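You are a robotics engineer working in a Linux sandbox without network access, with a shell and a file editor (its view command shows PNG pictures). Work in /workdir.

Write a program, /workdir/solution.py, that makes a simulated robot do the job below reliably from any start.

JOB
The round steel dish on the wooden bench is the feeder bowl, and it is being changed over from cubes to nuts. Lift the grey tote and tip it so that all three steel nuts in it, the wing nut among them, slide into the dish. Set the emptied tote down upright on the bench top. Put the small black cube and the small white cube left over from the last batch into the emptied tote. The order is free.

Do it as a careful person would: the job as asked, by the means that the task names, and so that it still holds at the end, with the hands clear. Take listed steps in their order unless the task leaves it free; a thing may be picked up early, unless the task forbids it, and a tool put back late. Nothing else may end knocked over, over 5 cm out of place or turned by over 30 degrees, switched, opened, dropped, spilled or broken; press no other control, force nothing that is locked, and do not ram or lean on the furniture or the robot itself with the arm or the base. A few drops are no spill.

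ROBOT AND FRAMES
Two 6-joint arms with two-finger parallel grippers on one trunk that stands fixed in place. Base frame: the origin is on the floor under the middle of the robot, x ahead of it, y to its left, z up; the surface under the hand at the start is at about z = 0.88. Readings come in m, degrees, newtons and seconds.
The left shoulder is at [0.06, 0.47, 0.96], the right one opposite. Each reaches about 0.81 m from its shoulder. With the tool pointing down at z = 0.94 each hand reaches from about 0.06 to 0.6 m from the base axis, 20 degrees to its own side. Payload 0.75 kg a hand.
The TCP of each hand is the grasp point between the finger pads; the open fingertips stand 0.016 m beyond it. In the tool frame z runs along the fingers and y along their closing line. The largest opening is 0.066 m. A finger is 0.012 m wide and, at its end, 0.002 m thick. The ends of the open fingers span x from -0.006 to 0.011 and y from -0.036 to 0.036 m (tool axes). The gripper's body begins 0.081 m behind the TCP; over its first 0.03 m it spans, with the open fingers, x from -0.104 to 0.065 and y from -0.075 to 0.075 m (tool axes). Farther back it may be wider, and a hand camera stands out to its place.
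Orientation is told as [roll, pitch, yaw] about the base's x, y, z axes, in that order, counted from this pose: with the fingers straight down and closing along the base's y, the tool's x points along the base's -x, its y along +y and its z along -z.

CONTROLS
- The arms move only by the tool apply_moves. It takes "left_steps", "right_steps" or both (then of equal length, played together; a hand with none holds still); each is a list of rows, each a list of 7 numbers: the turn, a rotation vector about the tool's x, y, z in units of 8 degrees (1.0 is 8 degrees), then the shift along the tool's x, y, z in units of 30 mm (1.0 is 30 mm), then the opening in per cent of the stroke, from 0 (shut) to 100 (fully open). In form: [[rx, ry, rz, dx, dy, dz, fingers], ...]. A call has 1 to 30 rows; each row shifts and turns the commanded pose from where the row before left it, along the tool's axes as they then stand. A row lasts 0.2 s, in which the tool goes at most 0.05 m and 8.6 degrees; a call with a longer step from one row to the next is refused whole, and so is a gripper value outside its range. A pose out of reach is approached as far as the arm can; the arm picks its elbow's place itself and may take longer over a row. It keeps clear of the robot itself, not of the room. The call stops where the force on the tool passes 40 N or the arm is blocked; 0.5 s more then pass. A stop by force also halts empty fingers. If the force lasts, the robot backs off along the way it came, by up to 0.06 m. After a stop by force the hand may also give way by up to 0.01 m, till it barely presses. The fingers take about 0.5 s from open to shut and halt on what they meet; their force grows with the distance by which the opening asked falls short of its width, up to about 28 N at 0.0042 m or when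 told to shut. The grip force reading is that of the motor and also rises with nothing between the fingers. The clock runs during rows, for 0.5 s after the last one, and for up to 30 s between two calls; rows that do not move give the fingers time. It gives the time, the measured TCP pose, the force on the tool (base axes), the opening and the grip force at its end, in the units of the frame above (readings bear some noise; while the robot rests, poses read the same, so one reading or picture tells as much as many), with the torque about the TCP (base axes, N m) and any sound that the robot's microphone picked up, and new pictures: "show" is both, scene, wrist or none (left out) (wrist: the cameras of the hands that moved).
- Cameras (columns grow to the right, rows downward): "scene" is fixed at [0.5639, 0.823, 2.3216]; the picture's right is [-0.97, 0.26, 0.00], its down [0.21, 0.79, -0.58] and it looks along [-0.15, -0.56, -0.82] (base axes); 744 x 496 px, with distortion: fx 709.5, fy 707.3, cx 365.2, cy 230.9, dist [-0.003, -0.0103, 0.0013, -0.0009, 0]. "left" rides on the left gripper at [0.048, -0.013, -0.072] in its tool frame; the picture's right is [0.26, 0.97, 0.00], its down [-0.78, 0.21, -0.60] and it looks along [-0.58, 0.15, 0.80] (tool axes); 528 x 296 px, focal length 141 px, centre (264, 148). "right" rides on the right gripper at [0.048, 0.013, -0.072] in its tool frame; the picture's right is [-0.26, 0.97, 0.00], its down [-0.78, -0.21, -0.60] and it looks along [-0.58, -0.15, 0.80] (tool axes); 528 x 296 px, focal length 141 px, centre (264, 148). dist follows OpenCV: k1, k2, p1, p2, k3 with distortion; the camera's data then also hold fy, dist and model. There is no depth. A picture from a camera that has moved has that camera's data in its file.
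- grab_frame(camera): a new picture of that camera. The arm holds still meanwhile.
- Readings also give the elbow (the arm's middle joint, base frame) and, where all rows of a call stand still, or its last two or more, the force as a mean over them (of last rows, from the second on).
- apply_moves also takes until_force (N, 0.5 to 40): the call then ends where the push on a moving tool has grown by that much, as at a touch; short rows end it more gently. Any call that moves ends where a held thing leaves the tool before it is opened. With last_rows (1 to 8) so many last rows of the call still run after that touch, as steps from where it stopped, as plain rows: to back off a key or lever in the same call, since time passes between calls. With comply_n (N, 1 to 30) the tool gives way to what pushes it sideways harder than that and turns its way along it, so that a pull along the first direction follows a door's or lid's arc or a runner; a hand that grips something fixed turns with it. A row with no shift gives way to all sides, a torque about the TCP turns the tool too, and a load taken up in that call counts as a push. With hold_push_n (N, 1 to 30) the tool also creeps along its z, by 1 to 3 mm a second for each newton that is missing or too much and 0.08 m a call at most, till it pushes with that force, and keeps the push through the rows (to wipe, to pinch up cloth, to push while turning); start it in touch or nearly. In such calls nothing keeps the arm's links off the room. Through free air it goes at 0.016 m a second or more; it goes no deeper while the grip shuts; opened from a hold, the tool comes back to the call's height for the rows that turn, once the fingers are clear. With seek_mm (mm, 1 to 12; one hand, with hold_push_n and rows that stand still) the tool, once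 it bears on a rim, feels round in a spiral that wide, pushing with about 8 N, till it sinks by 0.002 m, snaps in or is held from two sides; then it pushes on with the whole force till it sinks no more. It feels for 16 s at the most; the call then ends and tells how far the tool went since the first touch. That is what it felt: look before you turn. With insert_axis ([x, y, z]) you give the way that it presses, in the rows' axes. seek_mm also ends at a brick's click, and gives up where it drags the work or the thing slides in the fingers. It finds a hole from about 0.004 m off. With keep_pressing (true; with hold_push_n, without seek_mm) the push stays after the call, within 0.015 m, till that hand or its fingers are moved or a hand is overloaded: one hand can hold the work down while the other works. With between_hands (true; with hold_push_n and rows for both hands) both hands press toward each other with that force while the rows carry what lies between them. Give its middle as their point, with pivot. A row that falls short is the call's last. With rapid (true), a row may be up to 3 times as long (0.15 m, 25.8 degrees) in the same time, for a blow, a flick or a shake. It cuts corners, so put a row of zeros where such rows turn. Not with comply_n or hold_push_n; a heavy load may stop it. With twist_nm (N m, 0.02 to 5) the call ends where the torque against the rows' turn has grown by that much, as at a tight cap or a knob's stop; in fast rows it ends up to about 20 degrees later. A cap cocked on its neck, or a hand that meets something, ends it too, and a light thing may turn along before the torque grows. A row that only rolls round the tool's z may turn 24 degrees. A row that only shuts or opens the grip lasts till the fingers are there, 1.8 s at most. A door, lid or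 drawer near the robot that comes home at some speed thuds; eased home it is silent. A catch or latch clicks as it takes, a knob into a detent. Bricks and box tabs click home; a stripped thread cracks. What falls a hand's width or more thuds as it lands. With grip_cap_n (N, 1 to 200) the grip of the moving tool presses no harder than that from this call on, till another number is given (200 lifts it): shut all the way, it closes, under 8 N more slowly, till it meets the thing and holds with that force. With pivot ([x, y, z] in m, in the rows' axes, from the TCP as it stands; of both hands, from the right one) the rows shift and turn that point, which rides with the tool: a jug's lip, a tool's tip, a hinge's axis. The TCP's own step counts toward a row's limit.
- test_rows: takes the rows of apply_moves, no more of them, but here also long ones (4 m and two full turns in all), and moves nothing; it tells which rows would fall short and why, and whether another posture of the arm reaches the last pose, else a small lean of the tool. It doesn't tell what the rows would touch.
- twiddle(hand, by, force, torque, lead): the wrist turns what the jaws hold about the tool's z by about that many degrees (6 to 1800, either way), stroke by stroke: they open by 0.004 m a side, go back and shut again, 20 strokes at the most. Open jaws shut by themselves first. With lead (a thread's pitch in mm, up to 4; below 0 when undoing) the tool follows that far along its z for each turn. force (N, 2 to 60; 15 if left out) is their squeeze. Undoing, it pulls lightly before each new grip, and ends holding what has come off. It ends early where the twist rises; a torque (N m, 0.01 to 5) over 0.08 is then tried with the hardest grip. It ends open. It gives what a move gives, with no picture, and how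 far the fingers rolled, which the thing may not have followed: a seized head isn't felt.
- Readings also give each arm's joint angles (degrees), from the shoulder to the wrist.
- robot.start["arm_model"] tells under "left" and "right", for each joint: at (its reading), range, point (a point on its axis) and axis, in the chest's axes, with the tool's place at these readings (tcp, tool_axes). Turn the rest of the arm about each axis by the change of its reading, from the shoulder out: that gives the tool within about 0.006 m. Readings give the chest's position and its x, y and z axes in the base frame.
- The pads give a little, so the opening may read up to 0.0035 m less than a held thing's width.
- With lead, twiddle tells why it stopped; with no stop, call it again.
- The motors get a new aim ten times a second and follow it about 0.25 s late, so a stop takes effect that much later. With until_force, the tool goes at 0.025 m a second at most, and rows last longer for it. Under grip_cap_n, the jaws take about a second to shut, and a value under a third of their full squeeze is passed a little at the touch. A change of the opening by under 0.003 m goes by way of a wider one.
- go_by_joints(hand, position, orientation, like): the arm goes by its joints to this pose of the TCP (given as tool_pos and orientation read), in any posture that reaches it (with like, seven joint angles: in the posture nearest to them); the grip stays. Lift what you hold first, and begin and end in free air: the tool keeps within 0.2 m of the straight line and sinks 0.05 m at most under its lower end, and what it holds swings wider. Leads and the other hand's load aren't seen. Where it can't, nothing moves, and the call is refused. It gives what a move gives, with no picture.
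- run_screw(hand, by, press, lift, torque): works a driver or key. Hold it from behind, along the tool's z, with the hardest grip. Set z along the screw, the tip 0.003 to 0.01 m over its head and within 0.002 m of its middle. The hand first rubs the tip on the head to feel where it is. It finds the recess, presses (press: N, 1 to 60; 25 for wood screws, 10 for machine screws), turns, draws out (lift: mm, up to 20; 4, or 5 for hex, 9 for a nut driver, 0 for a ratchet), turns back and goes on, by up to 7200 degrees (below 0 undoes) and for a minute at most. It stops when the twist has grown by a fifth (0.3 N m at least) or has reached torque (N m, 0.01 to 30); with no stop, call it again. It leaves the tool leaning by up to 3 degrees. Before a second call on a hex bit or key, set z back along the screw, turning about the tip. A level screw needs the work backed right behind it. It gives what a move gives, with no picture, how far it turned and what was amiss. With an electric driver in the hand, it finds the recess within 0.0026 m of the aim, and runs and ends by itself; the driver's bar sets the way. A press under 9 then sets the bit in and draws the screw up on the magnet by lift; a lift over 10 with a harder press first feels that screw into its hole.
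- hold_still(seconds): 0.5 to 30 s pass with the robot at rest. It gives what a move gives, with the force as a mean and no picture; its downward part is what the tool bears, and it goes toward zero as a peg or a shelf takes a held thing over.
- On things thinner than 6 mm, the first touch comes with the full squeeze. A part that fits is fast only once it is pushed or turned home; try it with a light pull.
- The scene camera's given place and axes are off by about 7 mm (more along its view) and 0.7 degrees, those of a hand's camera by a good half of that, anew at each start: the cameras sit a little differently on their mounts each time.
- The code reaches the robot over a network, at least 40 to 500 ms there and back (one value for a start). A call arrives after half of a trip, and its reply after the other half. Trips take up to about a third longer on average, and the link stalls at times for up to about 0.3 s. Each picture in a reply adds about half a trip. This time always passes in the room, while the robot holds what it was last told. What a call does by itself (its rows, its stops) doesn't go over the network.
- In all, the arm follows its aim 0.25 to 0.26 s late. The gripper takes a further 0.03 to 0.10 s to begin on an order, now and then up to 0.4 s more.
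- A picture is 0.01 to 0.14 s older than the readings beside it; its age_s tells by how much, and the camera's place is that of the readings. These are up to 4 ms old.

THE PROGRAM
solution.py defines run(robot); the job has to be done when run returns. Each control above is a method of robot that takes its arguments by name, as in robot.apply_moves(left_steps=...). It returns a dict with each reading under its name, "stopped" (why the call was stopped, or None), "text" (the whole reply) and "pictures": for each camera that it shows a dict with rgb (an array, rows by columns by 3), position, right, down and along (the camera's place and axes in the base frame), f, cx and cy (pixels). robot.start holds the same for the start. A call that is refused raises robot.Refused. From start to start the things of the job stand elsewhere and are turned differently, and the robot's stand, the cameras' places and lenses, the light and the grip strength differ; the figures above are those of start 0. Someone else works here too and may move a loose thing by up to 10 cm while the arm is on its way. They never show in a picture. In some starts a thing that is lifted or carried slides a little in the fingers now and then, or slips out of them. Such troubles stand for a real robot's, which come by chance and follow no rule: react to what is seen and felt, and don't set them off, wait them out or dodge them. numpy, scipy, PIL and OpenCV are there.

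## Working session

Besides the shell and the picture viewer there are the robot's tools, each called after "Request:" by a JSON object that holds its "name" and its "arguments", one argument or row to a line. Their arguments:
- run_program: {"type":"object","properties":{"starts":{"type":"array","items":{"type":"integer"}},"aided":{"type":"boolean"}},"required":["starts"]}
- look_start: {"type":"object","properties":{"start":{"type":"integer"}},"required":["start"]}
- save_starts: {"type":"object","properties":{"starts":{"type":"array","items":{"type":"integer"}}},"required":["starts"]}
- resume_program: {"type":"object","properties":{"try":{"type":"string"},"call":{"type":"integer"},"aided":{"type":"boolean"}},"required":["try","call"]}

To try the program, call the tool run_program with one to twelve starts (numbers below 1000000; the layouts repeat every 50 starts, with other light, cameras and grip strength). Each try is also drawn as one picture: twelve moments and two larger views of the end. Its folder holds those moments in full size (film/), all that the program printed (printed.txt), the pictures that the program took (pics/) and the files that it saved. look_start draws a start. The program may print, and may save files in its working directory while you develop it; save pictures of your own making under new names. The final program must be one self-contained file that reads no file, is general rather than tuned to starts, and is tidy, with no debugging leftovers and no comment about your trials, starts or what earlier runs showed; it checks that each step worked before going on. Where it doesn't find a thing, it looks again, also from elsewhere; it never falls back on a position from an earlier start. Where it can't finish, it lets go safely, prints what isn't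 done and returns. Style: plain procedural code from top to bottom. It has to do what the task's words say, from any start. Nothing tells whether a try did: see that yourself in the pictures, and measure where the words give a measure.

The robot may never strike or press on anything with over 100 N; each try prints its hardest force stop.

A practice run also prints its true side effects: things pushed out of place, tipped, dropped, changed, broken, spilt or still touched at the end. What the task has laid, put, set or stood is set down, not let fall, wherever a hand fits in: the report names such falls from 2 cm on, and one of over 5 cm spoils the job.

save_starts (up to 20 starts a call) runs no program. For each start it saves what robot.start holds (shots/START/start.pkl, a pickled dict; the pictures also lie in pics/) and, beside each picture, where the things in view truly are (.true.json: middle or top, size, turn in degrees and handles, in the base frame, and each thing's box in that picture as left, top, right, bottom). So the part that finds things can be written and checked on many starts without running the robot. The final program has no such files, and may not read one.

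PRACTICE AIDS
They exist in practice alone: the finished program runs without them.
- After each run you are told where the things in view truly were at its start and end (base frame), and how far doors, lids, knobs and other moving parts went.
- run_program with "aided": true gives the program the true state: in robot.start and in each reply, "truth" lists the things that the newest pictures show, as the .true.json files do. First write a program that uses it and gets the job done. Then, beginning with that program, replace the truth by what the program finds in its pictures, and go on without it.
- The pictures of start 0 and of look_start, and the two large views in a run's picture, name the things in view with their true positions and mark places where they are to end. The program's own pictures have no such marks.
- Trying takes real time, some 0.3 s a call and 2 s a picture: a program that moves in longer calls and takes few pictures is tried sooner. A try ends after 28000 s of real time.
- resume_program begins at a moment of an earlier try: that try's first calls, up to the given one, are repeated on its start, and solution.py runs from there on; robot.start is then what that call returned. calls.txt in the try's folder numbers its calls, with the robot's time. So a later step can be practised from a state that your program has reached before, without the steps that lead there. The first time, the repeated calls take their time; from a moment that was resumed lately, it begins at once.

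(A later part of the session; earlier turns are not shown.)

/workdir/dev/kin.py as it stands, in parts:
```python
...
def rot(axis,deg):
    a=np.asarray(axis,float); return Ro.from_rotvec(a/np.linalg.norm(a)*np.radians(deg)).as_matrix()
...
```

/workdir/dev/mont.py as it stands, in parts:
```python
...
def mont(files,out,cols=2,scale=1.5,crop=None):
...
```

```bash
cd /workdir; cat dev/e3.py; echo -------; cat dev/e4.py; echo ------; cat dev/mont.py; cat dev/plan2.py
```

```text
def ori(daz,th,ph): return rot(Z,daz)@rot(Y,th)@rot(Z,-ph)
def run(robot):
    try: job(robot)
    finally: dump()
def job(robot):
    init(robot); h='right'
    go('left',[.1,.2,1.12],rot(Z,-80)@DOWN,v=.045,w=8,tag='park')
    go(h,[.3,-.27,1.16],rot(Z,10)@rot(Y,-25)@DOWN,v=.04,tag='survey',show='right scene')
    c=np.array(thing(S['r'],'grey tote')[0]['centre']); c[2]=1.0
    G=rot(X,20)@rot(Z,90)@DOWN
    z=G[:,2]
    gp=np.array([-.094,-.015,0])+z*0.042; lip=np.array([.088,.138,0])
    go(h,c+gp-z*0.14,G,tag='above',show='right scene')
    c,Rt=true_tote(S['r'],np.eye(3))
    go(h,c+Rt@(gp-z*0.075),Rt@G,tag='near',show='right',tol=.006)
    go(h,c+Rt@gp,Rt@G,tag='in',v=0.015,tol=.003)
    go(h,c+Rt@gp,Rt@G,grip=0,tag='shut',show='right scene',minrows=3)
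    H=dict(G=G,gp=gp)
    def meas():
        r=S['r'];p,R=pose(r,h)
        ct,Rt=true_tote(r,R@H['G'].T)
        H['G']=Rt.T@R;H['gp']=Rt.T@(p-ct)
        say('      inhand',np.round(rv(G@H['G'].T),1),np.round(H['gp']*1000),'lip',ct+Rt@lip,'nuts',[np.round(Rt.T@(t['centre']-ct)*1000) for t in r['truth'] if 'nut' in t['name']])
    meas()
    def put(cen,Rt,tag,**k):
        go(h,np.array(cen)+Rt@H['gp'],Rt@H['G'],tag=tag,**k);meas()
    go(h,c+Rt@gp+[-.01,-.01,0.08],Rt@rot(Y,-10)@G,tag='lift',v=0.012,show='right scene',tol=.01);meas()
    W=[([.38,-.16,1.11],ori(-10,5,45)),([.36,-.24,1.165],ori(-60,35,45)),([.37,-.24,1.18],ori(-85,62,45)),([.38,-.23,1.16],ori(-95,80,38))]
    for k,w in enumerate(W): put(*w,f'w{k}',w=4,v=.02,show='right scene')
    daz=-108
    dish=np.array(thing(LOG[2][1],'steel parts dish')[0]['centre'])[:2]
    if thing(S['r'],'steel parts dish'): dish=np.array(thing(S['r'],'steel parts dish')[0]['centre'])[:2]
    aim=np.array([*dish,0])-0.025*rot(Z,daz)@X
    say('aim',aim)
    def putlip(th,**k):
        Rt=ori(daz,th,22);put(aim+Z*np.interp(th,[84,95,110,130],[.985,.958,.942,.938])-Rt@lip,Rt,f'th{th}',**k)
    putlip(84,w=3,v=.02,tol=.008,show='right scene')
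    for th in (95,102,106,110,114,118,122,126,132): putlip(th,w=1.2,v=.01,show='right scene' if th in(102,132) else None)
    say('nuts rel dish',[np.round((np.array(t['centre'])-[*dish,.88])@rot(Z,daz)*1000) for t in S['r']['truth'] if 'nut' in t['name']])
    Rt=ori(daz,120,22);put(aim+Z*.98-Rt@lip,Rt,'up')
    putlip(84,w=5,v=.02)
    for k in(2,1,0): put(*W[k],f'b{k}',w=6,v=.025)
    put(c+[-.01,-.01,.07],np.eye(3),'back',show='right scene')
    put(c+[-.01,-.01,.02],np.eye(3),'low',v=.012,tol=.005)
    put(c+[-.01,-.01,-.004],np.eye(3),'down',v=.006)
    p,R=pose(S['r'],h)
    go(h,p,R,grip=100,tag='open',minrows=3)
    go(h,p-R[:,2]*0.14,R,tag='out',show='right scene')
    go(h,[*(dish-[.03,0]),1.03],rot(Z,20)@rot(Y,-20)@DOWN,tag='dish',show='right')
    go(h,[.3,-.27,1.16],rot(Z,10)@rot(Y,-25)@DOWN,v=.04,tag='survey2',show='right scene')
    for h,sg in(('right',-1),('left',1)):
        sh=np.array([.06,.47*sg,0])
        def grasp():
            t=S['cube',sg>0];cu=np.array(t['centre']);d=cu-sh;az=np.degrees(np.arctan2(d[1],d[0]))
            want=(az-60*sg)/2
            return cu,rot(Z,want+(t['yaw']-want+45)%90-45)@rot(Y,-25)@DOWN
        cu,R=grasp();go(h,cu+Z*.16,R,tag='cube_hi',show=h+' scene',v=.04)
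        cu,R=grasp();go(h,cu+Z*.06,R,grip=75,tag='cube_lo',show=h,tol=.005)
        cu,R=grasp();go(h,cu+Z*.01,R,tag='cube_in',show=h,tol=.003,v=.012)
        go(h,cu+Z*.01,R,grip=0,tag='cube_shut',minrows=3)
        go(h,cu+Z*.17,R,tag='cube_up',show=h+' scene',tol=.015)
        c,Rt=true_tote(S['r'],np.eye(3))
        R=Rt@rot(Z,-90*sg)@rot(Y,-25)@DOWN
        p=c+Rt@[0,.02*sg,0]
        go(h,p-R[:,2]*.06,R,tag='over',show=h,tol=.008)
        go(h,p-Z*.092,R,tag='place',v=.012,tol=.004,show=h)
        go(h,p-Z*.092,R,grip=60,tag='rel',minrows=2)
        go(h,p-R[:,2]*.08,R,tag='outc',show=h)
        go(h,[.2,.27*sg,1.12],rot(Z,-55*sg)@DOWN,grip=100,tag='home',show='scene',v=.04)
-------
def ori(daz,th,ph): return rot(Z,daz)@rot(Y,th)@rot(Z,-ph)
def run(robot):
    try: job(robot)
    finally: dump()
def job(robot):
    init(robot); h='right'
    go('left',[.1,.2,1.12],rot(Z,-80)@DOWN,v=.045,w=8,tag='park')
    go(h,[.3,-.27,1.16],rot(Z,10)@rot(Y,-25)@DOWN,v=.04,tag='survey',show='right scene')
    c=np.array(thing(S['r'],'grey tote')[0]['centre']); c[2]=1.0
    G=rot(X,24)@rot(Z,90)@DOWN
    z=G[:,2]
    gp=np.array([-.094,-.015,0])+z*0.042; lip=np.array([.088,.138,0])
    go(h,c+gp-z*0.14-Y*.05,G,tag='above',show='right scene')
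    c,Rt=true_tote(S['r'],np.eye(3))
    go(h,c+Rt@(gp-z*0.075-Y*.015),Rt@G,tag='near',show='right',tol=.006)
    go(h,c+Rt@gp,Rt@G,tag='in',v=0.015,tol=.003)
    go(h,c+Rt@gp,Rt@G,grip=0,tag='shut',show='right scene',minrows=3)
    H=dict(G=G,gp=gp)
    def meas():
        r=S['r'];p,R=pose(r,h)
        ct,Rt=true_tote(r,R@H['G'].T)
        H['G']=Rt.T@R;H['gp']=Rt.T@(p-ct)
        say('      inhand',np.round(rv(G@H['G'].T),1),np.round(H['gp']*1000),'lip',ct+Rt@lip,'nuts',[np.round(Rt.T@(t['centre']-ct)*1000) for t in r['truth'] if 'nut' in t['name']])
    meas()
    def put(cen,Rt,tag,**k):
        go(h,np.array(cen)+Rt@H['gp'],Rt@H['G'],tag=tag,**k);meas()
    go(h,c+Rt@gp+[-.03,-.02,0.075],Rt@rot(Y,-10)@G,tag='lift',v=0.012,show='right scene',tol=.01);meas();H['G']=rot(Y,-7)@G;H['gp']=gp
    W=[([.37,-.18,1.11],ori(-10,5,45)),([.34,-.27,1.165],ori(-60,35,45)),([.35,-.26,1.18],ori(-85,62,45)),([.37,-.24,1.16],ori(-98,80,38))]
    for k,w in enumerate(W): put(*w,f'w{k}',w=4,v=.02,show='right scene')
    daz=-108
    dish=np.array(thing(LOG[2][1],'steel parts dish')[0]['centre'])[:2]
    if thing(S['r'],'steel parts dish'): dish=np.array(thing(S['r'],'steel parts dish')[0]['centre'])[:2]
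    daz=np.degrees(np.arctan2(dish[1]+.47,dish[0]-.06))-134
    aim=np.array([*dish,0])-0.025*rot(Z,daz)@X
    say('aim',aim)
    def putlip(th,**k):
        Rt=ori(daz,th,22);put(aim+Z*np.interp(th,[84,95,110,130],[.985,.958,.942,.938])-Rt@lip,Rt,f'th{th}',**k)
    putlip(84,w=3,v=.02,tol=.008,show='right scene')
    for rel,dist,zc,el in((35,.40,1.02,14),(50,.42,1.06,20)):
        az=daz+rel
        RL=rot(Z,az)@rot(Y,el-90)@DOWN
        cam=np.array([*dish,zc])-rot(Z,az)@X*dist
        go('left',cam-RL@[.048,-.013,-.072],RL,tag='lview',show='left scene',tol=.01)
    for th in (95,102,106,110,114,118,122,126,132): putlip(th,w=1.2,v=.01,show='right scene left' if th in(102,114,132) else None)
    say('nuts rel dish',[np.round((np.array(t['centre'])-[*dish,.88])@rot(Z,daz)*1000) for t in S['r']['truth'] if 'nut' in t['name']])
    go('left',[.1,.2,1.12],rot(Z,-80)@DOWN,v=.045,w=8,tag='park')
    Rt=ori(daz,120,22);put(aim+Z*.98-Rt@lip,Rt,'up')
    putlip(84,w=5,v=.02)
    for k in(2,1,0): put(*W[k],f'b{k}',w=6,v=.025)
    go(h,c+gp+[-.03,-.02,0.075],rot(Y,-10)@G,tag='back',show='right scene');meas()
    go(h,c+gp+[-.03,-.01,-.004],G,tag='down',v=.01);meas()
    p,R=pose(S['r'],h)
    go(h,p,R,grip=100,tag='open',minrows=3)
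    go(h,p-R[:,2]*0.14-Y*.05,R,tag='out',show='right scene')
    go(h,[*(dish-[.03,0]),1.03],rot(Z,20)@rot(Y,-20)@DOWN,tag='dish',show='right')
    go(h,[.3,-.27,1.16],rot(Z,10)@rot(Y,-25)@DOWN,v=.04,tag='survey2',show='right scene')
------
import sys,glob
from PIL import Image,ImageDraw
def mont(files,out,cols=2,scale=1.5,crop=None):
    ims=[Image.open(f).convert('RGB') if isinstance(f,str) else Image.fromarray(f) for f in files]
    if crop: ims=[i.crop(crop) for i in ims]
    ims=[i.resize((int(i.width*scale),int(i.height*scale)),Image.BICUBIC) for i in ims]
    w=max(i.width for i in ims);h=max(i.height for i in ims)
    W=Image.new('RGB',(w*cols,h*((len(ims)+cols-1)//cols)))
    for k,i in enumerate(ims):
        if isinstance(files[k],str): ImageDraw.Draw(i).text((2,2),'/'.join(files[k].split('/')[-3:]),fill=(255,255,0))
        W.paste(i,(w*(k%cols),h*(k//cols)))
    W.save(out)
if __name__=='__main__':
    mont(sys.argv[3:],'/tmp/a.png',int(sys.argv[1]),float(sys.argv[2]))
from plan import *
from scipy.spatial.transform import Slerp
lam=20
G=rot(Y,-10)@rot(X,lam)@rot(Z,90)@DOWN; gp=np.array([-.094,-.015,0])+G[:,2]*0.04; lip=np.array([.088,.138,0])
def ori(daz,th,ph): return rot(Z,daz)@rot(Y,th)@rot(Z,-ph)
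def way(T,dish):
    W=[(np.array([*T,1.0]),np.eye(3)),(np.array([T[0]-.015,T[1]-.02,1.075]),np.eye(3))]
    W+=[(np.array([.38,-.16,1.11]),ori(-10,5,45)),(np.array([.36,-.24,1.165]),ori(-60,35,45)),(np.array([.37,-.24,1.18]),ori(-85,62,45)),(np.array([.38,-.23,1.16]),ori(-95,80,38))]
    daz=-108
    for th,z in((84,.985),(95,.95),(110,.933),(130,.93)):
        Rt=ori(daz,th,20);W.append((np.array([*dish,z])-0.025*rot(Z,daz)@X-Rt@lip,Rt))
    return W
res={}
for T,dish in LAY:
    W=way(T,dish)
    for k in range(len(W)-1):
        (c0,R0),(c1,R1)=W[k],W[k+1]
        for t in(.33,.66,1):
            Rt=Slerp([0,1],Ro.from_matrix([R0,R1]))(t).as_matrix(); p=(c0+R0@gp)*(1-t)+(c1+R1@gp)*t
            o,q=clear(T,dish,p-Rt@gp,Rt,p,Rt@G)
            m=res.setdefault(k,({},[]));m[1].append(q)
            if o:
                o['low']=(p-Rt@gp+TP@Rt.T)[:,2].min()-.88
                for n in o: m[0][n]=min(m[0].get(n,9),o[n])
for k,(m,Q) in res.items():
    Q=np.array(Q);print(k,{n:int(v*1000) for n,v in m.items()},np.round(Q.min(0)[2:5]),np.round(Q.max(0)[2:5]))
```

```bash
cd /workdir; python3 dev/mont.py 3 0.85 shots/{0,5,8,15,26,38}/pics/000_scene.png; cat shots/0/pics/000_scene.true.json | head -60; ls runs/006_start0 runs/006_start0/pics | head -80
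```

```text
{"time_s": 0.0, "things": [{"name": "grey tote", "centre": [0.42, 0.0, 0.94], "size": [0.3, 0.2, 0.12], "yaw": -90.0, "tilt": 0, "foot_top_z": [0.88, 1.0], "box": [276, 215, 394, 362]}, {"name": "steel parts dish", "centre": [0.489, -0.269, 0.901], "size": [0.15, 0.146, 0.042], "yaw": 57.0, "tilt": 0, "foot_top_z": [0.88, 0.922], "box": [251, 186, 312, 238]}, {"name": "nut", "centre": [0.42, 0.0, 0.888], "size": [0.019, 0.016, 0.008], "yaw": -90.0, "tilt": 0, "foot_top_z": [0.884, 0.892], "box": [331, 297, 339, 305]}, {"name": "wing nut", "centre": [0.45, -0.025, 0.894], "size": [0.038, 0.012, 0.019], "yaw": -90.0, "tilt": 0, "foot_top_z": [0.884, 0.903], "box": [317, 286, 324, 300]}, {"name": "nut", "centre": [0.42, -0.05, 0.888], "size": [0.019, 0.016, 0.008], "yaw": -90.0, "tilt": 0, "foot_top_z": [0.884, 0.892], "box": [326, 279, 334, 288]}, {"name": "side bench top", "top": [0.538, -0.12, 0.88], "size": [1.088, 0.608], "yaw": -90.0}, {"name": "cube", "centre": [0.241, -0.209, 0.892], "size": [0.025, 0.025, 0.025], "yaw": -69.0, "tilt": 0, "foot_top_z": [0.88, 0.905], "box": [377, 206, 391, 222]}, {"name": "cube", "centre": [0.48, 0.2, 0.892], "size": [0.025, 0.025, 0.025], "yaw": -118.0, "tilt": 0, "foot_top_z": [0.88, 0.905], "box": [323, 376, 338, 393]}, {"name": "pen", "centre": [0.318, 0.744, 0.961], "size": [0.011, 0.011, 0.137], "yaw": -93.0, "tilt": 180, "foot_top_z": [0.893, 1.03]}, {"name": "pen", "centre": [0.318, 0.786, 0.961], "size": [0.011, 0.011, 0.137], "yaw": -88.0, "tilt": 180, "foot_top_z": [0.893, 1.03]}, {"name": "cube", "centre": [0.226, 0.746, 0.897], "size": [0.025, 0.025, 0.025], "yaw": -89.0, "tilt": 0, "foot_top_z": [0.885, 0.91]}, {"name": "spray bottle trigger", "centre": [0.682, 0.352, 1.105], "handles": [[0.678, 0.358, 1.1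]], "moves": "turns", "axis": [-0.87, -0.5, 0.0], "pivot": [0.684, 0.348, 1.128], "now": -0.0, "shut_open": [0.0, 20.0]}, {"name": "worn pen", "centre": [0.318, 0.828, 0.961], "size": [0.011, 0.011, 0.137], "yaw": -96.0, "tilt": 180, "foot_top_z": [0.893, 1.03]}, {"name": "lid", "centre": [0.7, -0.32, 1.09], "size": [0.032, 0.032, 0.013], "yaw": -90.0, "tilt": 0, "foot_top_z": [1.083, 1.096]}, {"name": "microfibre cloth", "centre": [0.433, -0.463, 0.883], "corners": [[0.563, -0.586, 0.883], [0.552, -0.327, 0.886], [0.286, -0.33, 0.883], [0.297, -0.59, 0.883]], "top_z": 0.887, "own_corners": [[0.286, -0.33, 0.883], [0.297, -0.59, 0.883], [0.563, -0.586, 0.883], [0.552, -0.327, 0.886]], "lies_open": 1.0, "box": [233, 120, 354, 203]}, {"name": "cube", "centre": [0.226, 0.788, 0.897], "size": [0.025, 0.025, 0.025], "yaw": -91.0, "tilt": 0, "foot_top_z": [0.885, 0.91]}]}runs/006_start0:
calls.txt
film
film.png
log.pkl
out.txt
pics
printed.txt
solution.py

runs/006_start0/pics:
000_left.json
000_left.png
000_right.json
000_right.png
000_scene.json
000_scene.png
003_right.json
003_right.png
004_scene.json
004_scene.png
006_right.json
006_right.png
007_scene.json
007_scene.png
009_right.json
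009_right.png
013_right.json
013_right.png
014_scene.json
014_scene.png
017_right.json
017_right.png
018_scene.json
018_scene.png
020_right.json
020_right.png
021_scene.json
021_scene.png
023_right.json
023_right.png
024_scene.json
024_scene.png
026_right.json
026_right.png
027_scene.json
027_scene.png
029_right.json
029_right.png
030_scene.json
030_scene.png
032_right.json
032_right.png
033_scene.json
033_scene.png
036_right.json
036_right.png
037_scene.json
037_scene.png
047_right.json
047_right.png
048_scene.json
048_scene.png
057_right.json
057_right.png
058_scene.json
058_scene.png
065_right.json
065_right.png
066_scene.json
066_scene.png
068_right.json
068_right.png
071_right.json
071_right.png
072_scene.json
072_scene.png
074_right.json
074_right.png
075_scene.json
```

View /tmp/a.png

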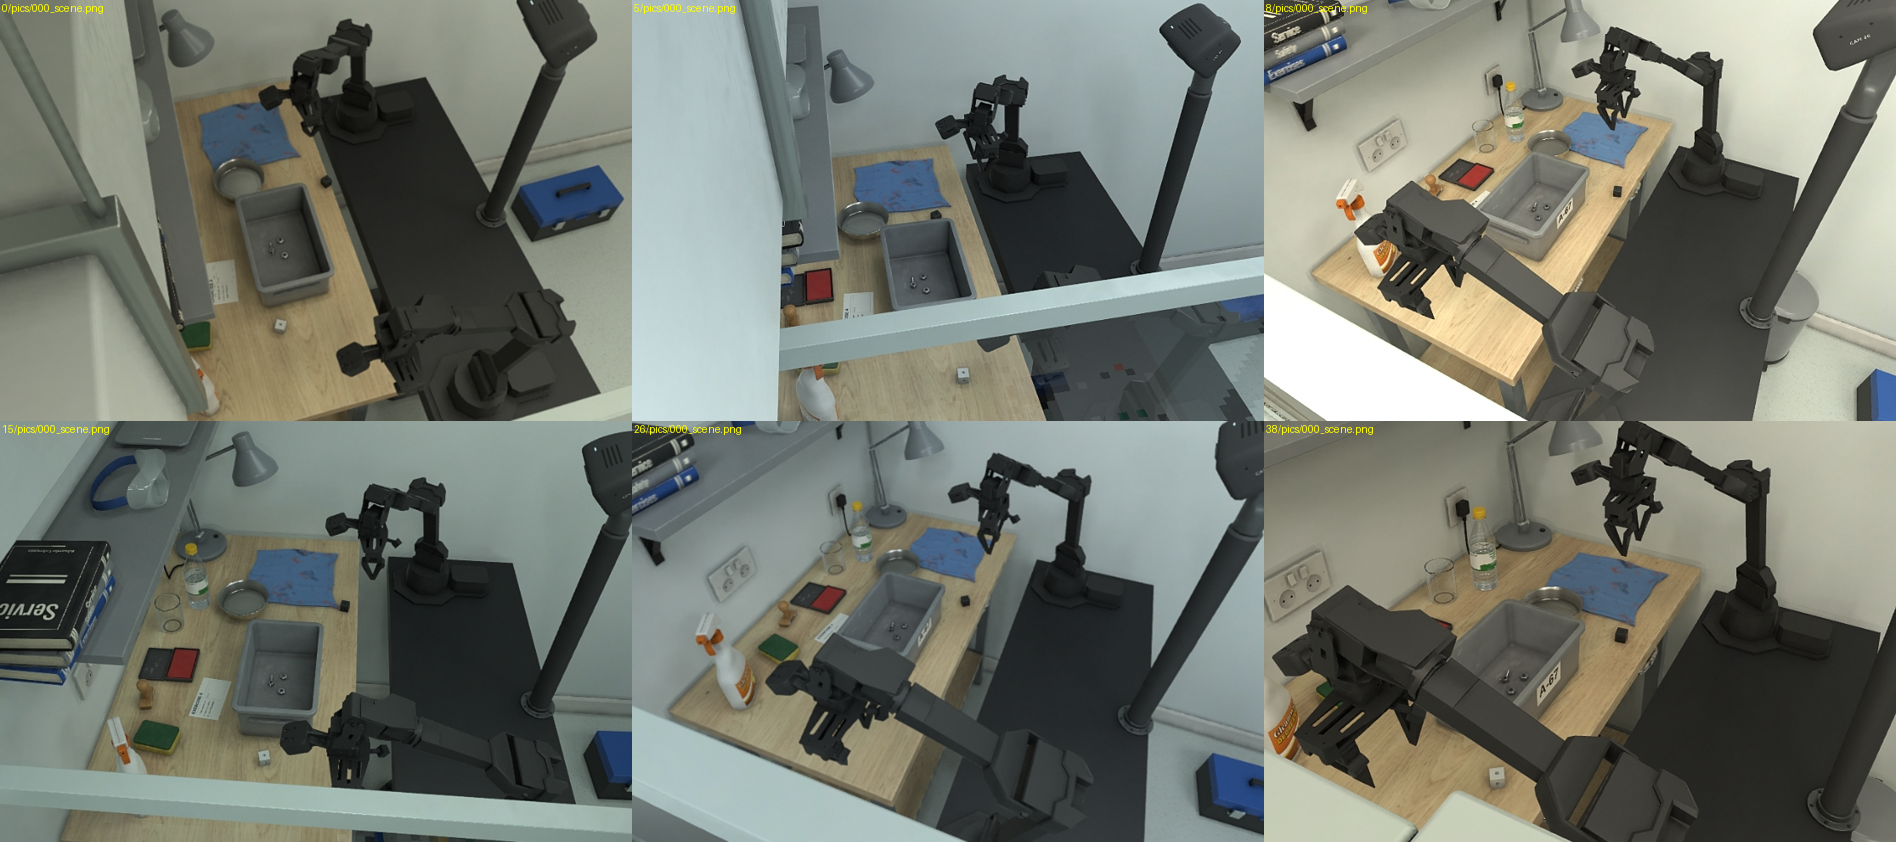

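```bash
cd /workdir; cat > /tmp/v.py <<'E'
import pickle,sys
sys.path.insert(0,'dev')
from mont import mont
import cv2, numpy as np
L=pickle.load(open(sys.argv[1]+'/log.pkl','rb'))
tags=sys.argv[2].split(',')
ims=[]
for t,r in L:
    for c,p in r['pictures'].items():
        if c!='scene' and t in tags:
            im=np.ascontiguousarray(p['rgb']).copy();cv2.putText(im,t+' '+c,(3,14),0,.5,(255,255,0),1);ims.append(im)
mont(ims,'/tmp/a.png',3,1.2)
E
python3 /tmp/v.py runs/006_start0 survey,above,near,shut,lift,th102,th132,dish,cube_hi,cube_lo
```

```text
(no output)
```

View /tmp/a.png

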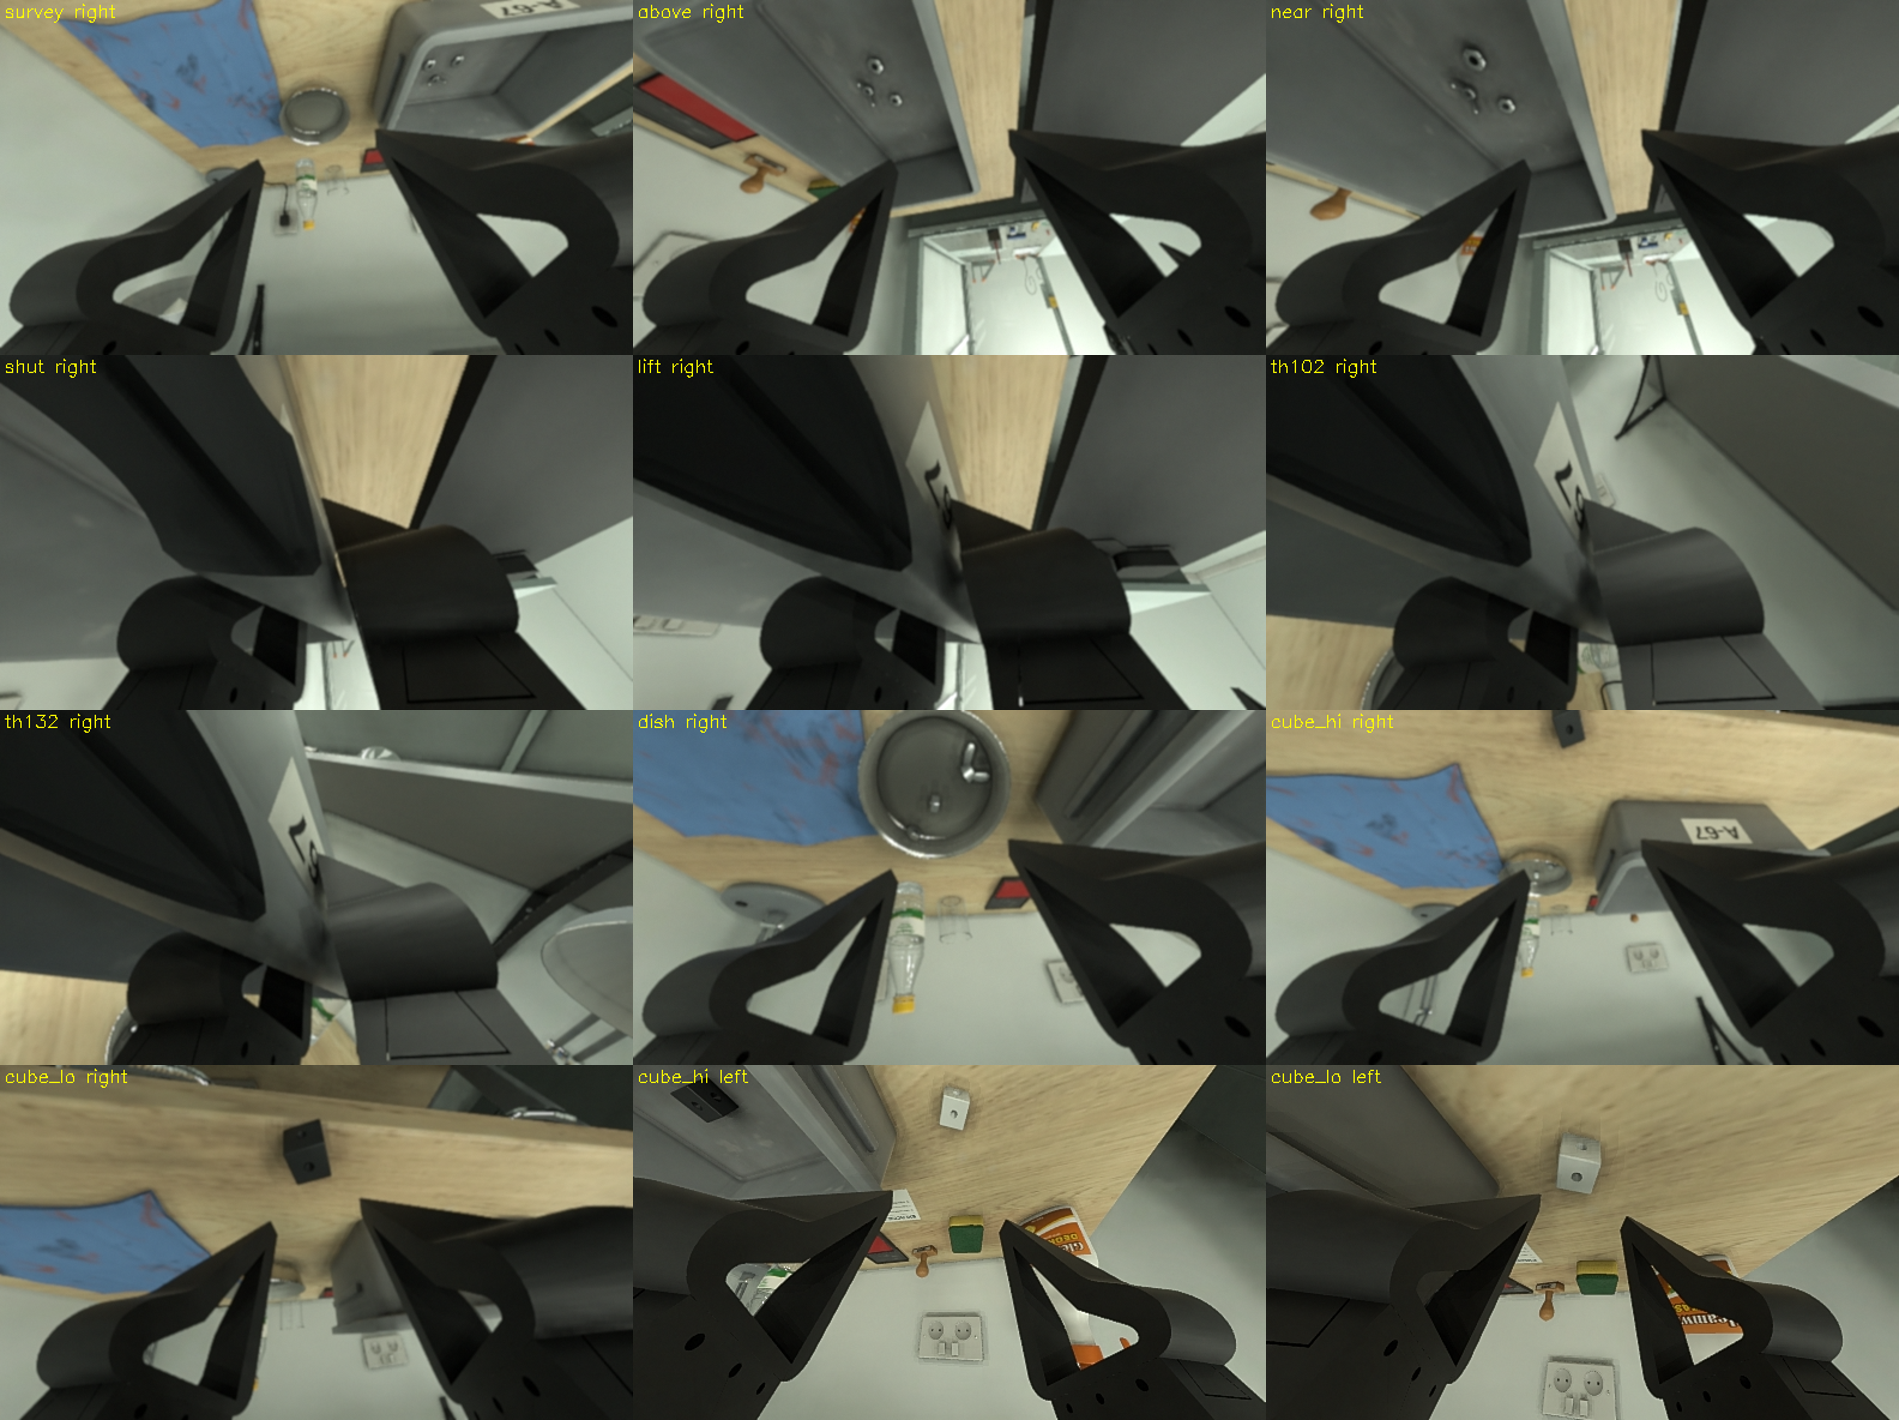

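```bash
cd /workdir; cut -c1-260 runs/007_start47/out.txt | sed -n 3,22p; echo; cut -c1-420 runs/007_start15/out.txt | sed -n 5,20p; python3 - <<'E'
import pickle
s=pickle.load(open('shots/0/start.pkl','rb'))
print(s['arm_model']['right'])
E
```

```text
above t 8.3 p [ 0.327 -0.062  1.094] err [ 1. -7.  4.] bias [-0.  4. -2.] F [-11.5, -14.4, -11.0] w 0.066 q [ 51.  12.   0.  71.  15.  77. -40.]
near t 10.3 p [0.325 0.006 1.03 ] err [-1. -1. -0.] bias [ 1.  5. -2.] F [-11.5, -18.5, -5.0] w 0.066 q [ 56.  24.   0.  65.  14.  72. -36.]
in t 12.4 p [0.326 0.053 0.962] err [-0.  1. -0.] bias [ 1.  4. -2.] F [-11.8, -21.3, -4.1] w 0.066 q [ 59.  34.   0.  61.  13.  64. -35.]
shut t 13.7 p [0.328 0.056 0.962] err [2. 4. 1.] bias [-1. -0. -3.] F [4.6, 9.0, 7.2] w 0.008 q [ 59.  34.   0.  61.  13.  63. -35.]
      inhand [-0.4  0.8 -0.3] [-92.   5. -38.] lip [0.508 0.189 1.   ] nuts [array([  -0.,   -0., -112.]), array([  30.,  -26., -106.]), array([  -0.,  -51., -112.])]
lift t 16.4 p [0.297 0.035 1.012] err [  1.   3. -25.] bias [-2. -3. 22.] F [10.9, 22.7, -0.7] w 0.0125 q [ 64.  24.   0.  68.   3.  64. -28.]
lift t 17.9 p [0.295 0.03  1.027] err [-1. -2. -9.] bias [-1. -1. 31.] F [6.8, 14.0, -7.5] w 0.0137 q [ 64.  23.   0.  68.   2.  65. -28.]
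      inhand [ 1.6 -0.8  3.2] [-72.   4.  26.] lip [0.451 0.172 1.029] nuts [array([ -18.,    1., -109.]), array([  13.,  -25., -114.]), array([ -17.,  -49., -110.])]
w0 t 21.9 p [ 0.314 -0.096  1.091] err [-1.  5. 13.] bias [-1. -7. 18.] F [10.4, 18.3, 0.4] w 0.0155 q [ 61.   6.   0.  80. -11.  76.  25.]
      inhand [-2.2 35.1  1.6] [-98. -12.  -4.] lip [ 0.524 -0.133  0.983] nuts [array([  77.,    2., -113.]), array([  81.,  -20., -110.])]
w1 t 25.3 p [ 0.348 -0.171  1.196] err [-11.  12. -10.] bias [ 10. -15.  28.] F [-16.8, -19.2, -28.9] w 0.0156 q [ 50.  23.   0.  30. -10. 125.  42.]
      inhand [15.8 45.1  7. ] [-97.  -0.  -4.] lip [ 0.491 -0.308  1.077] nuts [array([  77.,   -8., -111.]), array([  80.,  -30., -106.])]
w2 t 26.6 p [ 0.349 -0.171  1.196] err [-66.  48. -43.] bias [ 15. -15.  45.] F [-13.0, -14.8, -23.0] w 0.0156 q [ 50.  23.   0.  30. -10. 126.  42.]
      inhand [15.9 44.9  7.2] [-98.   1.  -4.] lip [ 0.491 -0.309  1.077] nuts [array([  77.,   -8., -111.]), array([  80.,  -30., -106.])]
w3 t 29.2 p [ 0.369 -0.166  1.207] err [-64.  66. -28.] bias [ 15. -15.  45.] F [23.7, 17.3, 17.3] w 0.0156 q [ 37.  15.   0.  43.  18. 109.  39.]
      inhand [17.5 43.8  8.3] [-99.   1.  -2.] lip [ 0.506 -0.228  1.032] nuts [array([  77.,  -10., -113.]), array([  79.,  -31., -107.])]
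aim [ 0.574 -0.169  0.   ]
th84 t 31.9 p [ 0.399 -0.044  1.204] err [-126.   86.   -4.] bias [ 15. -15.  45.] F [-7.0, -7.9, -9.6] w 0.0156 q [ 47.  34.   0.  15.  14. 100.  43.]
th84 t 32.8 p [ 0.4   -0.043  1.204] err [-126.   86.   -4.] bias [ 15. -15.  45.] F [-7.2, -8.1, -8.6] w 0.0156 q [ 47.  34.   0.  15.  14. 100.  43.]
th84 t 33.7 p [ 0.4   -0.043  1.204] err [-126.   86.   -4.] bias [ 15. -15.  45.] F [-6.1, -6.8, -7.4] w 0.0156 q [ 47.  34.   0.  15.  14. 100.  43.]

in t 12.3 p [0.376 0.053 0.962] err [-0.  1.  1.] bias [ 1.  2. -4.] F [-13.7, -21.0, -4.5] w 0.0661 q [ 54.  42.   0.  48.  14.  71. -38.]
shut t 13.5 p [0.379 0.055 0.962] err [3. 3. 0.] bias [-2. -1. -4.] F [11.8, 16.8, 12.8] w 0.0096 q [ 55.  42.   0.  48.  14.  70. -40.]
      inhand [-0.2  1.6 -1.3] [-90.   4. -38.] lip [0.557 0.189 1.   ] nuts [array([  -3.,    0., -112.]), array([  29.,  -25., -106.]), array([  -1.,  -50., -112.])]
STOPPED t: 16.5
left_tool_pos: [0.1001, 0.201, 1.1179]
left_orientation: [0.5, 0.4, -80.0]
left_ft_force: [-0.7, 3.8, -4.4]
left_moment: [-0.35, -0.08, 0.04]
left_grip_width: 0.066
left_grasp_force: 0.1
left_joint angles: [81.9, -15.3, 0.0, 95.2, -0.5, 100.5, 1.7]
left_elbow: [0.0538, 0.4934, 1.2652]
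right_tool_pos: [0.3453, 0.0347, 0.9855]
right_orientation: [-5.6, -20.0, 90.2]
right_ft_force: [1.3, 2.3, 0.0]
right_moment: [-0.01, 0.47, 0.05]
{'at': [49.5, 9.44, 0.0, 52.61, -0.01, 118.6, 49.44], 'range': [[-175.0, 175.0], [-104.0, 70.0], [0.0, 0.0], [2.0, 178.0], [-175.0, 175.0], [-105.0, 126.0], [-175.0, 175.0]], 'point': [[0.06, -0.47, -0.048], [0.06, -0.47, 0.0], [0.06, -0.47, 0.0], [0.1301, -0.3879, 0.2862], [0.2448, -0.2536, 0.3799], [0.3022, -0.1864, 0.4268], [0.3014, -0.1873, 0.322]], 'axis': [[0.0, 0.0, 1.0], [-0.7605, 0.6494, 0.0], [0.0, 0.0, 0.0], [-0.7605, 0.6494, 0.0], [0.5736, 0.6718, 0.4687], [-0.7604, 0.6494, -0.0002], [-0.0073, -0.0087, -0.9999]], 'slides': [False, False, False, False, False, False, False], 'tcp': [0.3008, -0.1881, 0.2271], 'tool_axes': [[-1.0, -0.0003, 0.0065], [-0.0003, 1.0, -0.0087], [-0.0065, -0.0087, -0.9999]]}
```

```bash
cd /workdir; python3 - <<'E'
import pickle,glob,re
import numpy as np
for d in sorted(glob.glob('runs/00[67]*')):
    L=pickle.load(open(d+'/log.pkl','rb'))
    s=' '.join(f"{t}:{r['right_grasp_force']:.0f}/{r['right_grip_width']*1000:.1f}" for t,r in L if t in('shut','lift','w0','w1','w3','th132','b1','back'))
    print(d[5:],s)
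    print('      ',' '.join(re.sub(r'\s+',' ',m) for m in re.findall(r'inhand (\[.*?\] \[.*?\])',open(d+'/out.txt').read())[1:4]))
E
sed -n 20,45p runs/007_start15/out.txt | cut -c1-400
```

```text
006_start0 shut:28/8.8 lift:28/4.2 w0:27/4.2 w1:28/4.2 w3:28/4.2 th132:28/4.3 b1:28/4.3 back:28/4.3
       [0.3 0.4 0.2] [-89. 1. -31.] [ 2.6 6.2 -0.6] [-93. -2. -43.] [4. 6.5 0.1] [-92. -4. -43.]
006_start12 shut:31/7.3 lift:31/4.4 w0:31/4.4 w1:31/4.4 w3:31/4.4 th132:31/4.4 b1:31/4.4 back:31/4.4
       [0.1 1.7 0.1] [-88. -4. -36.] [0.4 5.4 1.3] [-87. -1. -44.] [4.3 7.1 2.5] [-89. 2. -42.]
006_start3 shut:28/6.4 lift:27/4.1 w0:27/4.0 w1:27/4.0 w3:27/4.1 th132:27/3.9 b1:27/3.9 back:27/4.5
       [2.9 1.6 4.5] [-86. 1. -38.] [7.8 4.9 6. ] [-87. 3. -43.] [7.9 4.8 5.3] [-87. 2. -37.]
006_start5 shut:22/5.5 lift:22/4.5 w0:22/4.5 w1:22/4.6 w3:21/4.6 th132:22/4.6 b1:22/4.4 back:21/4.3
       [0.1 1.7 8.4] [-90. 1. -42.] [-1.9 1.4 6.4] [-87. -3. -43.] [9.7 5.5 7.6] [-88. 2. -39.]
006_start8 shut:26/13.9 lift:26/6.3 w0:26/6.5 w1:26/7.3 w3:26/6.2 th132:26/6.2 b1:26/6.2 back:26/6.7
       [ 2.3 4.2 -2.9] [-83. 1. -25.] [ 0.6 16.8 -2.3] [-89. 4. -36.] [ 0.1 13.4 0.9] [-92. 0. -37.]
006_start9 shut:32/9.5 lift:33/4.8 w0:33/4.8 w1:33/4.8 w3:33/4.8 th132:33/4.8 b1:33/4.0 back:33/4.1
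       [-0.1 4.1 -2.1] [-85. -0. -33.] [ 1.3 10.6 -1.8] [-87. 3. -42.] [ 1.8 9.6 -1. ] [-88. 3. -41.]
007_start14 shut:20/6.8 lift:20/4.0 w0:20/4.0 w1:19/4.2 w3:20/4.2 th132:20/4.1 b1:20/3.9 back:20/4.6
       [-0.2 6.9 -0.4] [-87. -2. -47.] [0.4 7.7 0.1] [-85. 2. -47.] [ 0.7 8.6 -0.2] [-87. 3. -45.]
007_start15 shut:24/9.6 lift:24/5.8 w0:24/6.4 w1:24/6.4 w3:24/6.2 th132:24/5.6 b1:24/4.2 back:24/4.7
       [ 2.3 0.5 -1.1] [-82. 2. -22.] [ 2.6 12.1 -1. ] [-86. -2. -33.] [ 8.7 12. 0.6] [-87. 4. -34.]
007_start21 shut:26/9.2 lift:26/4.7 w0:26/4.7 w1:25/4.7 w3:26/4.7 th132:26/4.7 b1:26/4.7 back:26/10.9
       [ 0.3 2.5 -2. ] [-90. 0. -30.] [ 2.6 7. -2. ] [-94. -2. -42.] [ 5.5 7.1 -1.5] [-93. -5. -42.]
007_start3 shut:27/6.7 lift:27/5.0 w0:27/5.1 w1:27/5.1 w3:27/5.0 th132:27/5.0 b1:26/5.0 back:26/5.1
       [3.9 3.5 4.8] [-87. 3. -39.] [4. 5.3 6.8] [-86. 2. -42.] [15.7 6.3 6. ] [-87. 1. -36.]
007_start38 shut:32/9.5 lift:32/5.3 w0:32/5.3 w1:32/5.3 w3:32/5.3 th132:32/5.3 b1:32/5.3 back:32/12.4
       [ 0.5 1.8 -1.3] [-86. 4. -27.] [ 0.6 10.3 -0.9] [-90. 3. -38.] [1.5 8.7 1.5] [-90. 3. -39.]
007_start47 shut:22/8.0 lift:22/13.7 w0:22/15.5 w1:22/15.6 w3:22/15.6 th132:22/13.2 b1:22/11.6 back:22/11.6
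       [ 1.6 -0.8 3.2] [-72. 4. 26.] [-2.2 35.1 1.6] [-98. -12. -4.] [15.8 45.1 7. ] [-97. -0. -4.]
right_moment: [-0.01, 0.47, 0.05]
right_grip_width: 0.0058
right_grasp_force: 24.1
right_joint angles: [58.7, 32.5, 0.0, 59.1, 5.8, 68.4, -31.8]
right_elbow: [0.1692, -0.286, 1.1808]
right joints allow a turn about the tool's z of: [200.0, -140.0]
chest position: [0.0, -0.0001, 0.9601]
chest axes: [[1.0, 0.0, -0.0001], [0.0, 1.0, 0.0], [0.0001, 0.0, 1.0]]
stops so far: 1, the hardest at 40 N
stopped in row 8 (right hand): the force on the tool passed its limit at 40 N (the readings are from after the stop); the commanded pose is now the measured one
lift t 16.5 p [0.345 0.035 0.986] err [ -1.   3. -51.] bias [-2. -1. -4.] F [1.3, 2.3, 0.0] w 0.0058 q [ 59.  32.   0.  59.   6.  68. -32.]
      inhand [ 2.3  0.5 -1.1] [-82.   2. -22.] lip [0.52  0.162 1.018] nuts [array([ -11.,    1., -111.]), array([  21.,  -24., -112.]), array([  -9.,  -49., -112.])]
w0 t 20.4 p [ 0.316 -0.098  1.058] err [  1.   4. -20.] bias [-3. -4. 16.] F [11.3, 17.9, -3.1] w 0.0064 q [ 60.   7.   0.  83. -10.  74.  26.]
      inhand [ 2.6 12.1 -1. ] [-86.  -2. -33.] lip [ 0.529 -0.17   1.054] nuts [array([  -3.,    6., -112.]), array([  30.,  -19., -110.]), array([   1.,  -44., -117.])]
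w1 t 24.2 p [ 0.354 -0.188  1.189] err [-3. -8. 16.] bias [-0.  3. -0.] F [-13.8, -10.1, -21.3] w 0.0064 q [ 39.   8.   0.  56.  11. 105.  56.]
      inhand [ 8.7 12.   0.6] [-87.   4. -34.] lip [ 0.44  -0.374  1.102] nuts [array([  77.,   45., -112.]), array([  79.,   -1., -106.]), array([  69.,  -12., -112.])]
w2 t 27.2 p [ 0.411 -0.201  1.215] err [ 2. -3. -1.] bias [-2.  6.  1.] F [2.4, 1.1, 2.4] w 0.0062 q [21.  8.  0. 59. 39. 94. 69.]
      inhand [9.7 8.6 0.3] [-87.   4. -33.] lip [ 0.399 -0.347  1.047] nuts [array([  72.,  127., -112.]), array([  78.,  103., -106.]), array([  68.,   91., -113.])]
w3 t 29.7 p [ 0.44  -0.201  1.203] err [  8.   3. -17.] bias [-10.   3.  18.] F [18.4, 5.4, 2.4] w 0.0062 q [16. -2.  0. 85. 57. 67. 56.]
      inhand [10.3  9.8  0.1] [-86.   2. -37.] lip [ 0.422 -0.277  0.993] nuts [array([  73.,  126., -112.]), array([  79.,  109., -105.]), array([  68.,   99., -113.])]
aim [ 0.624 -0.241  0.   ]
th84 t 32.3 p [ 0.583 -0.165  1.202] err [-9. -2. 10.] bias [-1.  6.  8.] F [-18.3, -7.7, -13.2] w 0.0057 q [19. 17.  0. 65. 54. 45. 50.]
th84 t 33.2 p [ 0.593 -0.162  1.193] err [1. 1. 1.] bias [-2.  5.  7.] F [-22.1, -6.9, -15.7] w 0.0056 q [20. 20.  0. 64. 53. 45. 50.]
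      inhand [16.5  9.9 -0.5] [-86.  -4. -39.] lip [ 0.62  -0.256  0.987] nuts [array([  73.,  126., -112.]), array([  79.,  111., -103.]), array([  69.,  101., -111.])]
lview t 37.6 p [0.561 0.048 1.047] err [-3. -3. -2.] bias [ 2. -1.  5.] F [-17.8, 8.1, -0.3] w 0.066 q [ 26.  37.   0.  67.  82.  51. -95.]
lview t 39.5 p [0.483 0.039 1.067] err [  6.  -3. -14.] bias [-5.  2. 19.] F [13.9, -10.0, -1.5] w 0.066 q [ 38.  17.   0.  91.  80.  25. -88.]
```

```bash
cd /workdir; cat > dev/fric.py <<'E'
import pickle,glob,sys
from kin import *
def jac(q,sh):
    q1,q2,_,q3,q4,q5,q6=q
    R1=rot(Z,q1);R2=R1@rot(Y,q2);e=sh+R2@[.06,0,.3];R3=R2@rot(Y,q3);w=e+R3@[0,0,.3]
    R4=R3@rot(Z,q4);R5=R4@rot(Y,q5);p=w+R5[:,2]*.2
    ax=[Z,R1[:,1],R1[:,1],R3[:,2],R4[:,1],R5[:,2]];pt=[sh,sh,e,w,w,w]
    return np.array([np.r_[np.cross(a,p-o),a] for a,o in zip(ax,pt)]).T,p
if __name__=='__main__':
  for d in sys.argv[1:]:
    L=pickle.load(open(d+'/log.pkl','rb'));pq=None
    for t,r in L:
        q=np.array(r['right_joint angles']);J,p=jac(q,np.array([.06,-.47,.96]))
        if pq is not None and abs(q-pq).max()>.5: print(t.ljust(9),np.round((p-r['right_tool_pos'])*1000),'tau',np.round(J.T@np.r_[r['right_ft_force'],r['right_moment']],1),'dq',np.round(np.delete(q-pq,2)),'q',np.round(q[[1,3]]),'F',round(np.linalg.norm(r['right_ft_force'])))
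        pq=q
E
cd dev; python3 fric.py ../runs/007_start21
```

```text
survey    [0. 0. 0.] tau [ 0.6 -0.1 -4.4 -0.2 -2.8  0. ] dq [  1. -22.  33. -16. -30. -10.] q [-19.  94.] F 16
above     [-0.  1. -0.] tau [ 2.   2.5  6.1 -0.1  3.3 -0. ] dq [ -3.  23. -13.  32. -10. -83.] q [ 4. 82.] F 19
near      [ 0.  0. -0.] tau [ 0.4  2.3  6.5 -0.6  4.2  0. ] dq [ 5. 11. -3. -0. -8.  3.] q [15. 79.] F 20
in        [ 0.  1. -0.] tau [ 0.9  1.5  5.9 -0.2  4.2  0. ] dq [ 4. 10. -2. -0. -8.  2.] q [25. 77.] F 19
shut      [ 1.  0. -0.] tau [-0.2 -2.9 -2.  -0.8 -0.3 -0.3] dq [ 0.  0. -0. -0. -1. -1.] q [25. 77.] F 6
lift      [ 0.  0. -0.] tau [-0.6  5.9  0.7  0.4 -1.8  0.3] dq [  6. -12.   5. -11.   2.  10.] q [13. 82.] F 17
w0        [ 0.  0. -0.] tau [0.3 6.5 4.8 1.3 0.1 0.2] dq [ -1.  -8.   0. -16.  15.  57.] q [ 5. 82.] F 16
w1        [ 0.  1. -0.] tau [ 0.7  4.4  7.8 -0.6  4.1 -0. ] dq [-22.   1. -23.  25.  24.  32.] q [ 6. 59.] F 30
w2        [0. 0. 0.] tau [-2.3  1.6 -4.2 -0.  -4.7 -0.3] dq [-15.  -0.   5.  23. -13.  14.] q [ 6. 65.] F 24
w3        [ 0.  1. -0.] tau [-2.1  3.1 -2.5 -0.1 -3.1 -0.3] dq [ -5. -12.  22.  16. -25. -10.] q [-6. 86.] F 19
th84      [1. 0. 0.] tau [-1.9  3.3 -2.1 -0.3 -2.  -0.4] dq [  3.  -9.  18.   2. -28. -13.] q [-14. 105.] F 18
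th95      [ 0. -0.  0.] tau [-1.1  3.5 -1.4 -0.1 -1.8 -0.4] dq [ -8.  -6.  16.  36.   2. -34.] q [-21. 121.] F 16
th102     [0. 0. 1.] tau [-1.9  4.3 -0.5 -0.2 -2.4 -0.3] dq [ -6.  -2.   7.  13.   9. -13.] q [-22. 128.] F 17
th106     [0. 1. 0.] tau [-2.2  5.   0.1 -0.3 -2.9 -0.4] dq [-3. -0.  3.  4.  5. -4.] q [-23. 132.] F 17
th110     [ 0.  0. -0.] tau [-1.7  4.  -0.3 -0.2 -2.6 -0.4] dq [-3.  0.  4.  5.  6. -5.] q [-23. 135.] F 15
th114     [0. 0. 0.] tau [-0.7  1.9 -0.3 -0.3 -1.5 -0.3] dq [-3. -0.  4.  5.  7. -4.] q [-23. 139.] F 8
th118     [1. 0. 0.] tau [ 0.5 -1.1 -1.5 -0.2  0.1 -0.3] dq [-3.  1.  3.  2.  6. -2.] q [-22. 142.] F 5
th122     [ 1. -0.  0.] tau [ 0.3 -0.4 -1.  -0.2 -0.4 -0.3] dq [-2.  3.  4.  4.  7. -4.] q [-19. 145.] F 4
th126     [ 1.  0. -0.] tau [ 0.4 -0.6 -0.7 -0.3 -0.2 -0.2] dq [-3.  4.  2.  1.  8. -1.] q [-16. 147.] F 4
th132     [0. 0. 0.] tau [ 0.1 -0.7 -0.9 -0.2 -0.3 -0.2] dq [-3.  5.  3.  2. 10. -5.] q [-11. 150.] F 4
up        [0. 0. 0.] tau [-0.6  6.2  6.4 -2.6 -2.5 -0.3] dq [  7. -12. -11.  -8. -26.  16.] q [-23. 139.] F 19
th84      [0. 1. 0.] tau [ 1.3  3.2  7.6 -1.3  2.9 -0.1] dq [ 30.   7. -35. -70. -34.  60.] q [-16. 104.] F 20
b2        [ 0.  1. -1.] tau [ 2.1  3.8  7.3 -1.4  4.5 -0.3] dq [  1.  20. -40. -14.  52.  22.] q [ 4. 64.] F 27
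b1        [ 1.  0. -0.] tau [ 0.7  2.4  4.3 -0.2  2.  -0.1] dq [ 15.   5.  -6. -19.  16. -14.] q [ 9. 58.] F 18
b0        [ 0.  0. -0.] tau [ 0.   0.8 -2.8  0.5 -2.5  0.2] dq [ 22.   0.  20. -26. -19. -36.] q [ 9. 78.] F 13
back      [ 0.  0. -0.] tau [-2.9  2.6  3.6 -0.   1.2  0.7] dq [ -2.   0.   5.   4. -17. -29.] q [10. 83.] F 11
down      [ 0.  0. -1.] tau [-6.3 -6.5  2.1  0.1  3.4  1.3] dq [ -1.   6.   3.  18. -11. -28.] q [16. 86.] F 31
open      [-0.  1.  0.] tau [-7.7 -2.8  3.  -0.2  2.2  1. ] dq [-0.  0. -1. -0.  1. -0.] q [16. 85.] F 26
out       [ 0.  0. -0.] tau [ 0.6  3.3  2.9 -0.2  0.3  0. ] dq [ -6. -18.   4.   1.  18.  -8.] q [-2. 89.] F 9
dish      [ 0.  0. -1.] tau [0.4 1.2 5.  0.3 3.  0. ] dq [-29.  -2.  12. -14. -11.  44.] q [ -4. 101.] F 14
survey2   [ 0.  0. -0.] tau [-0.   2.7  3.   0.5  0.2 -0. ] dq [ 27. -16.  -3. -16.  22.  36.] q [-21.  97.] F 9
```

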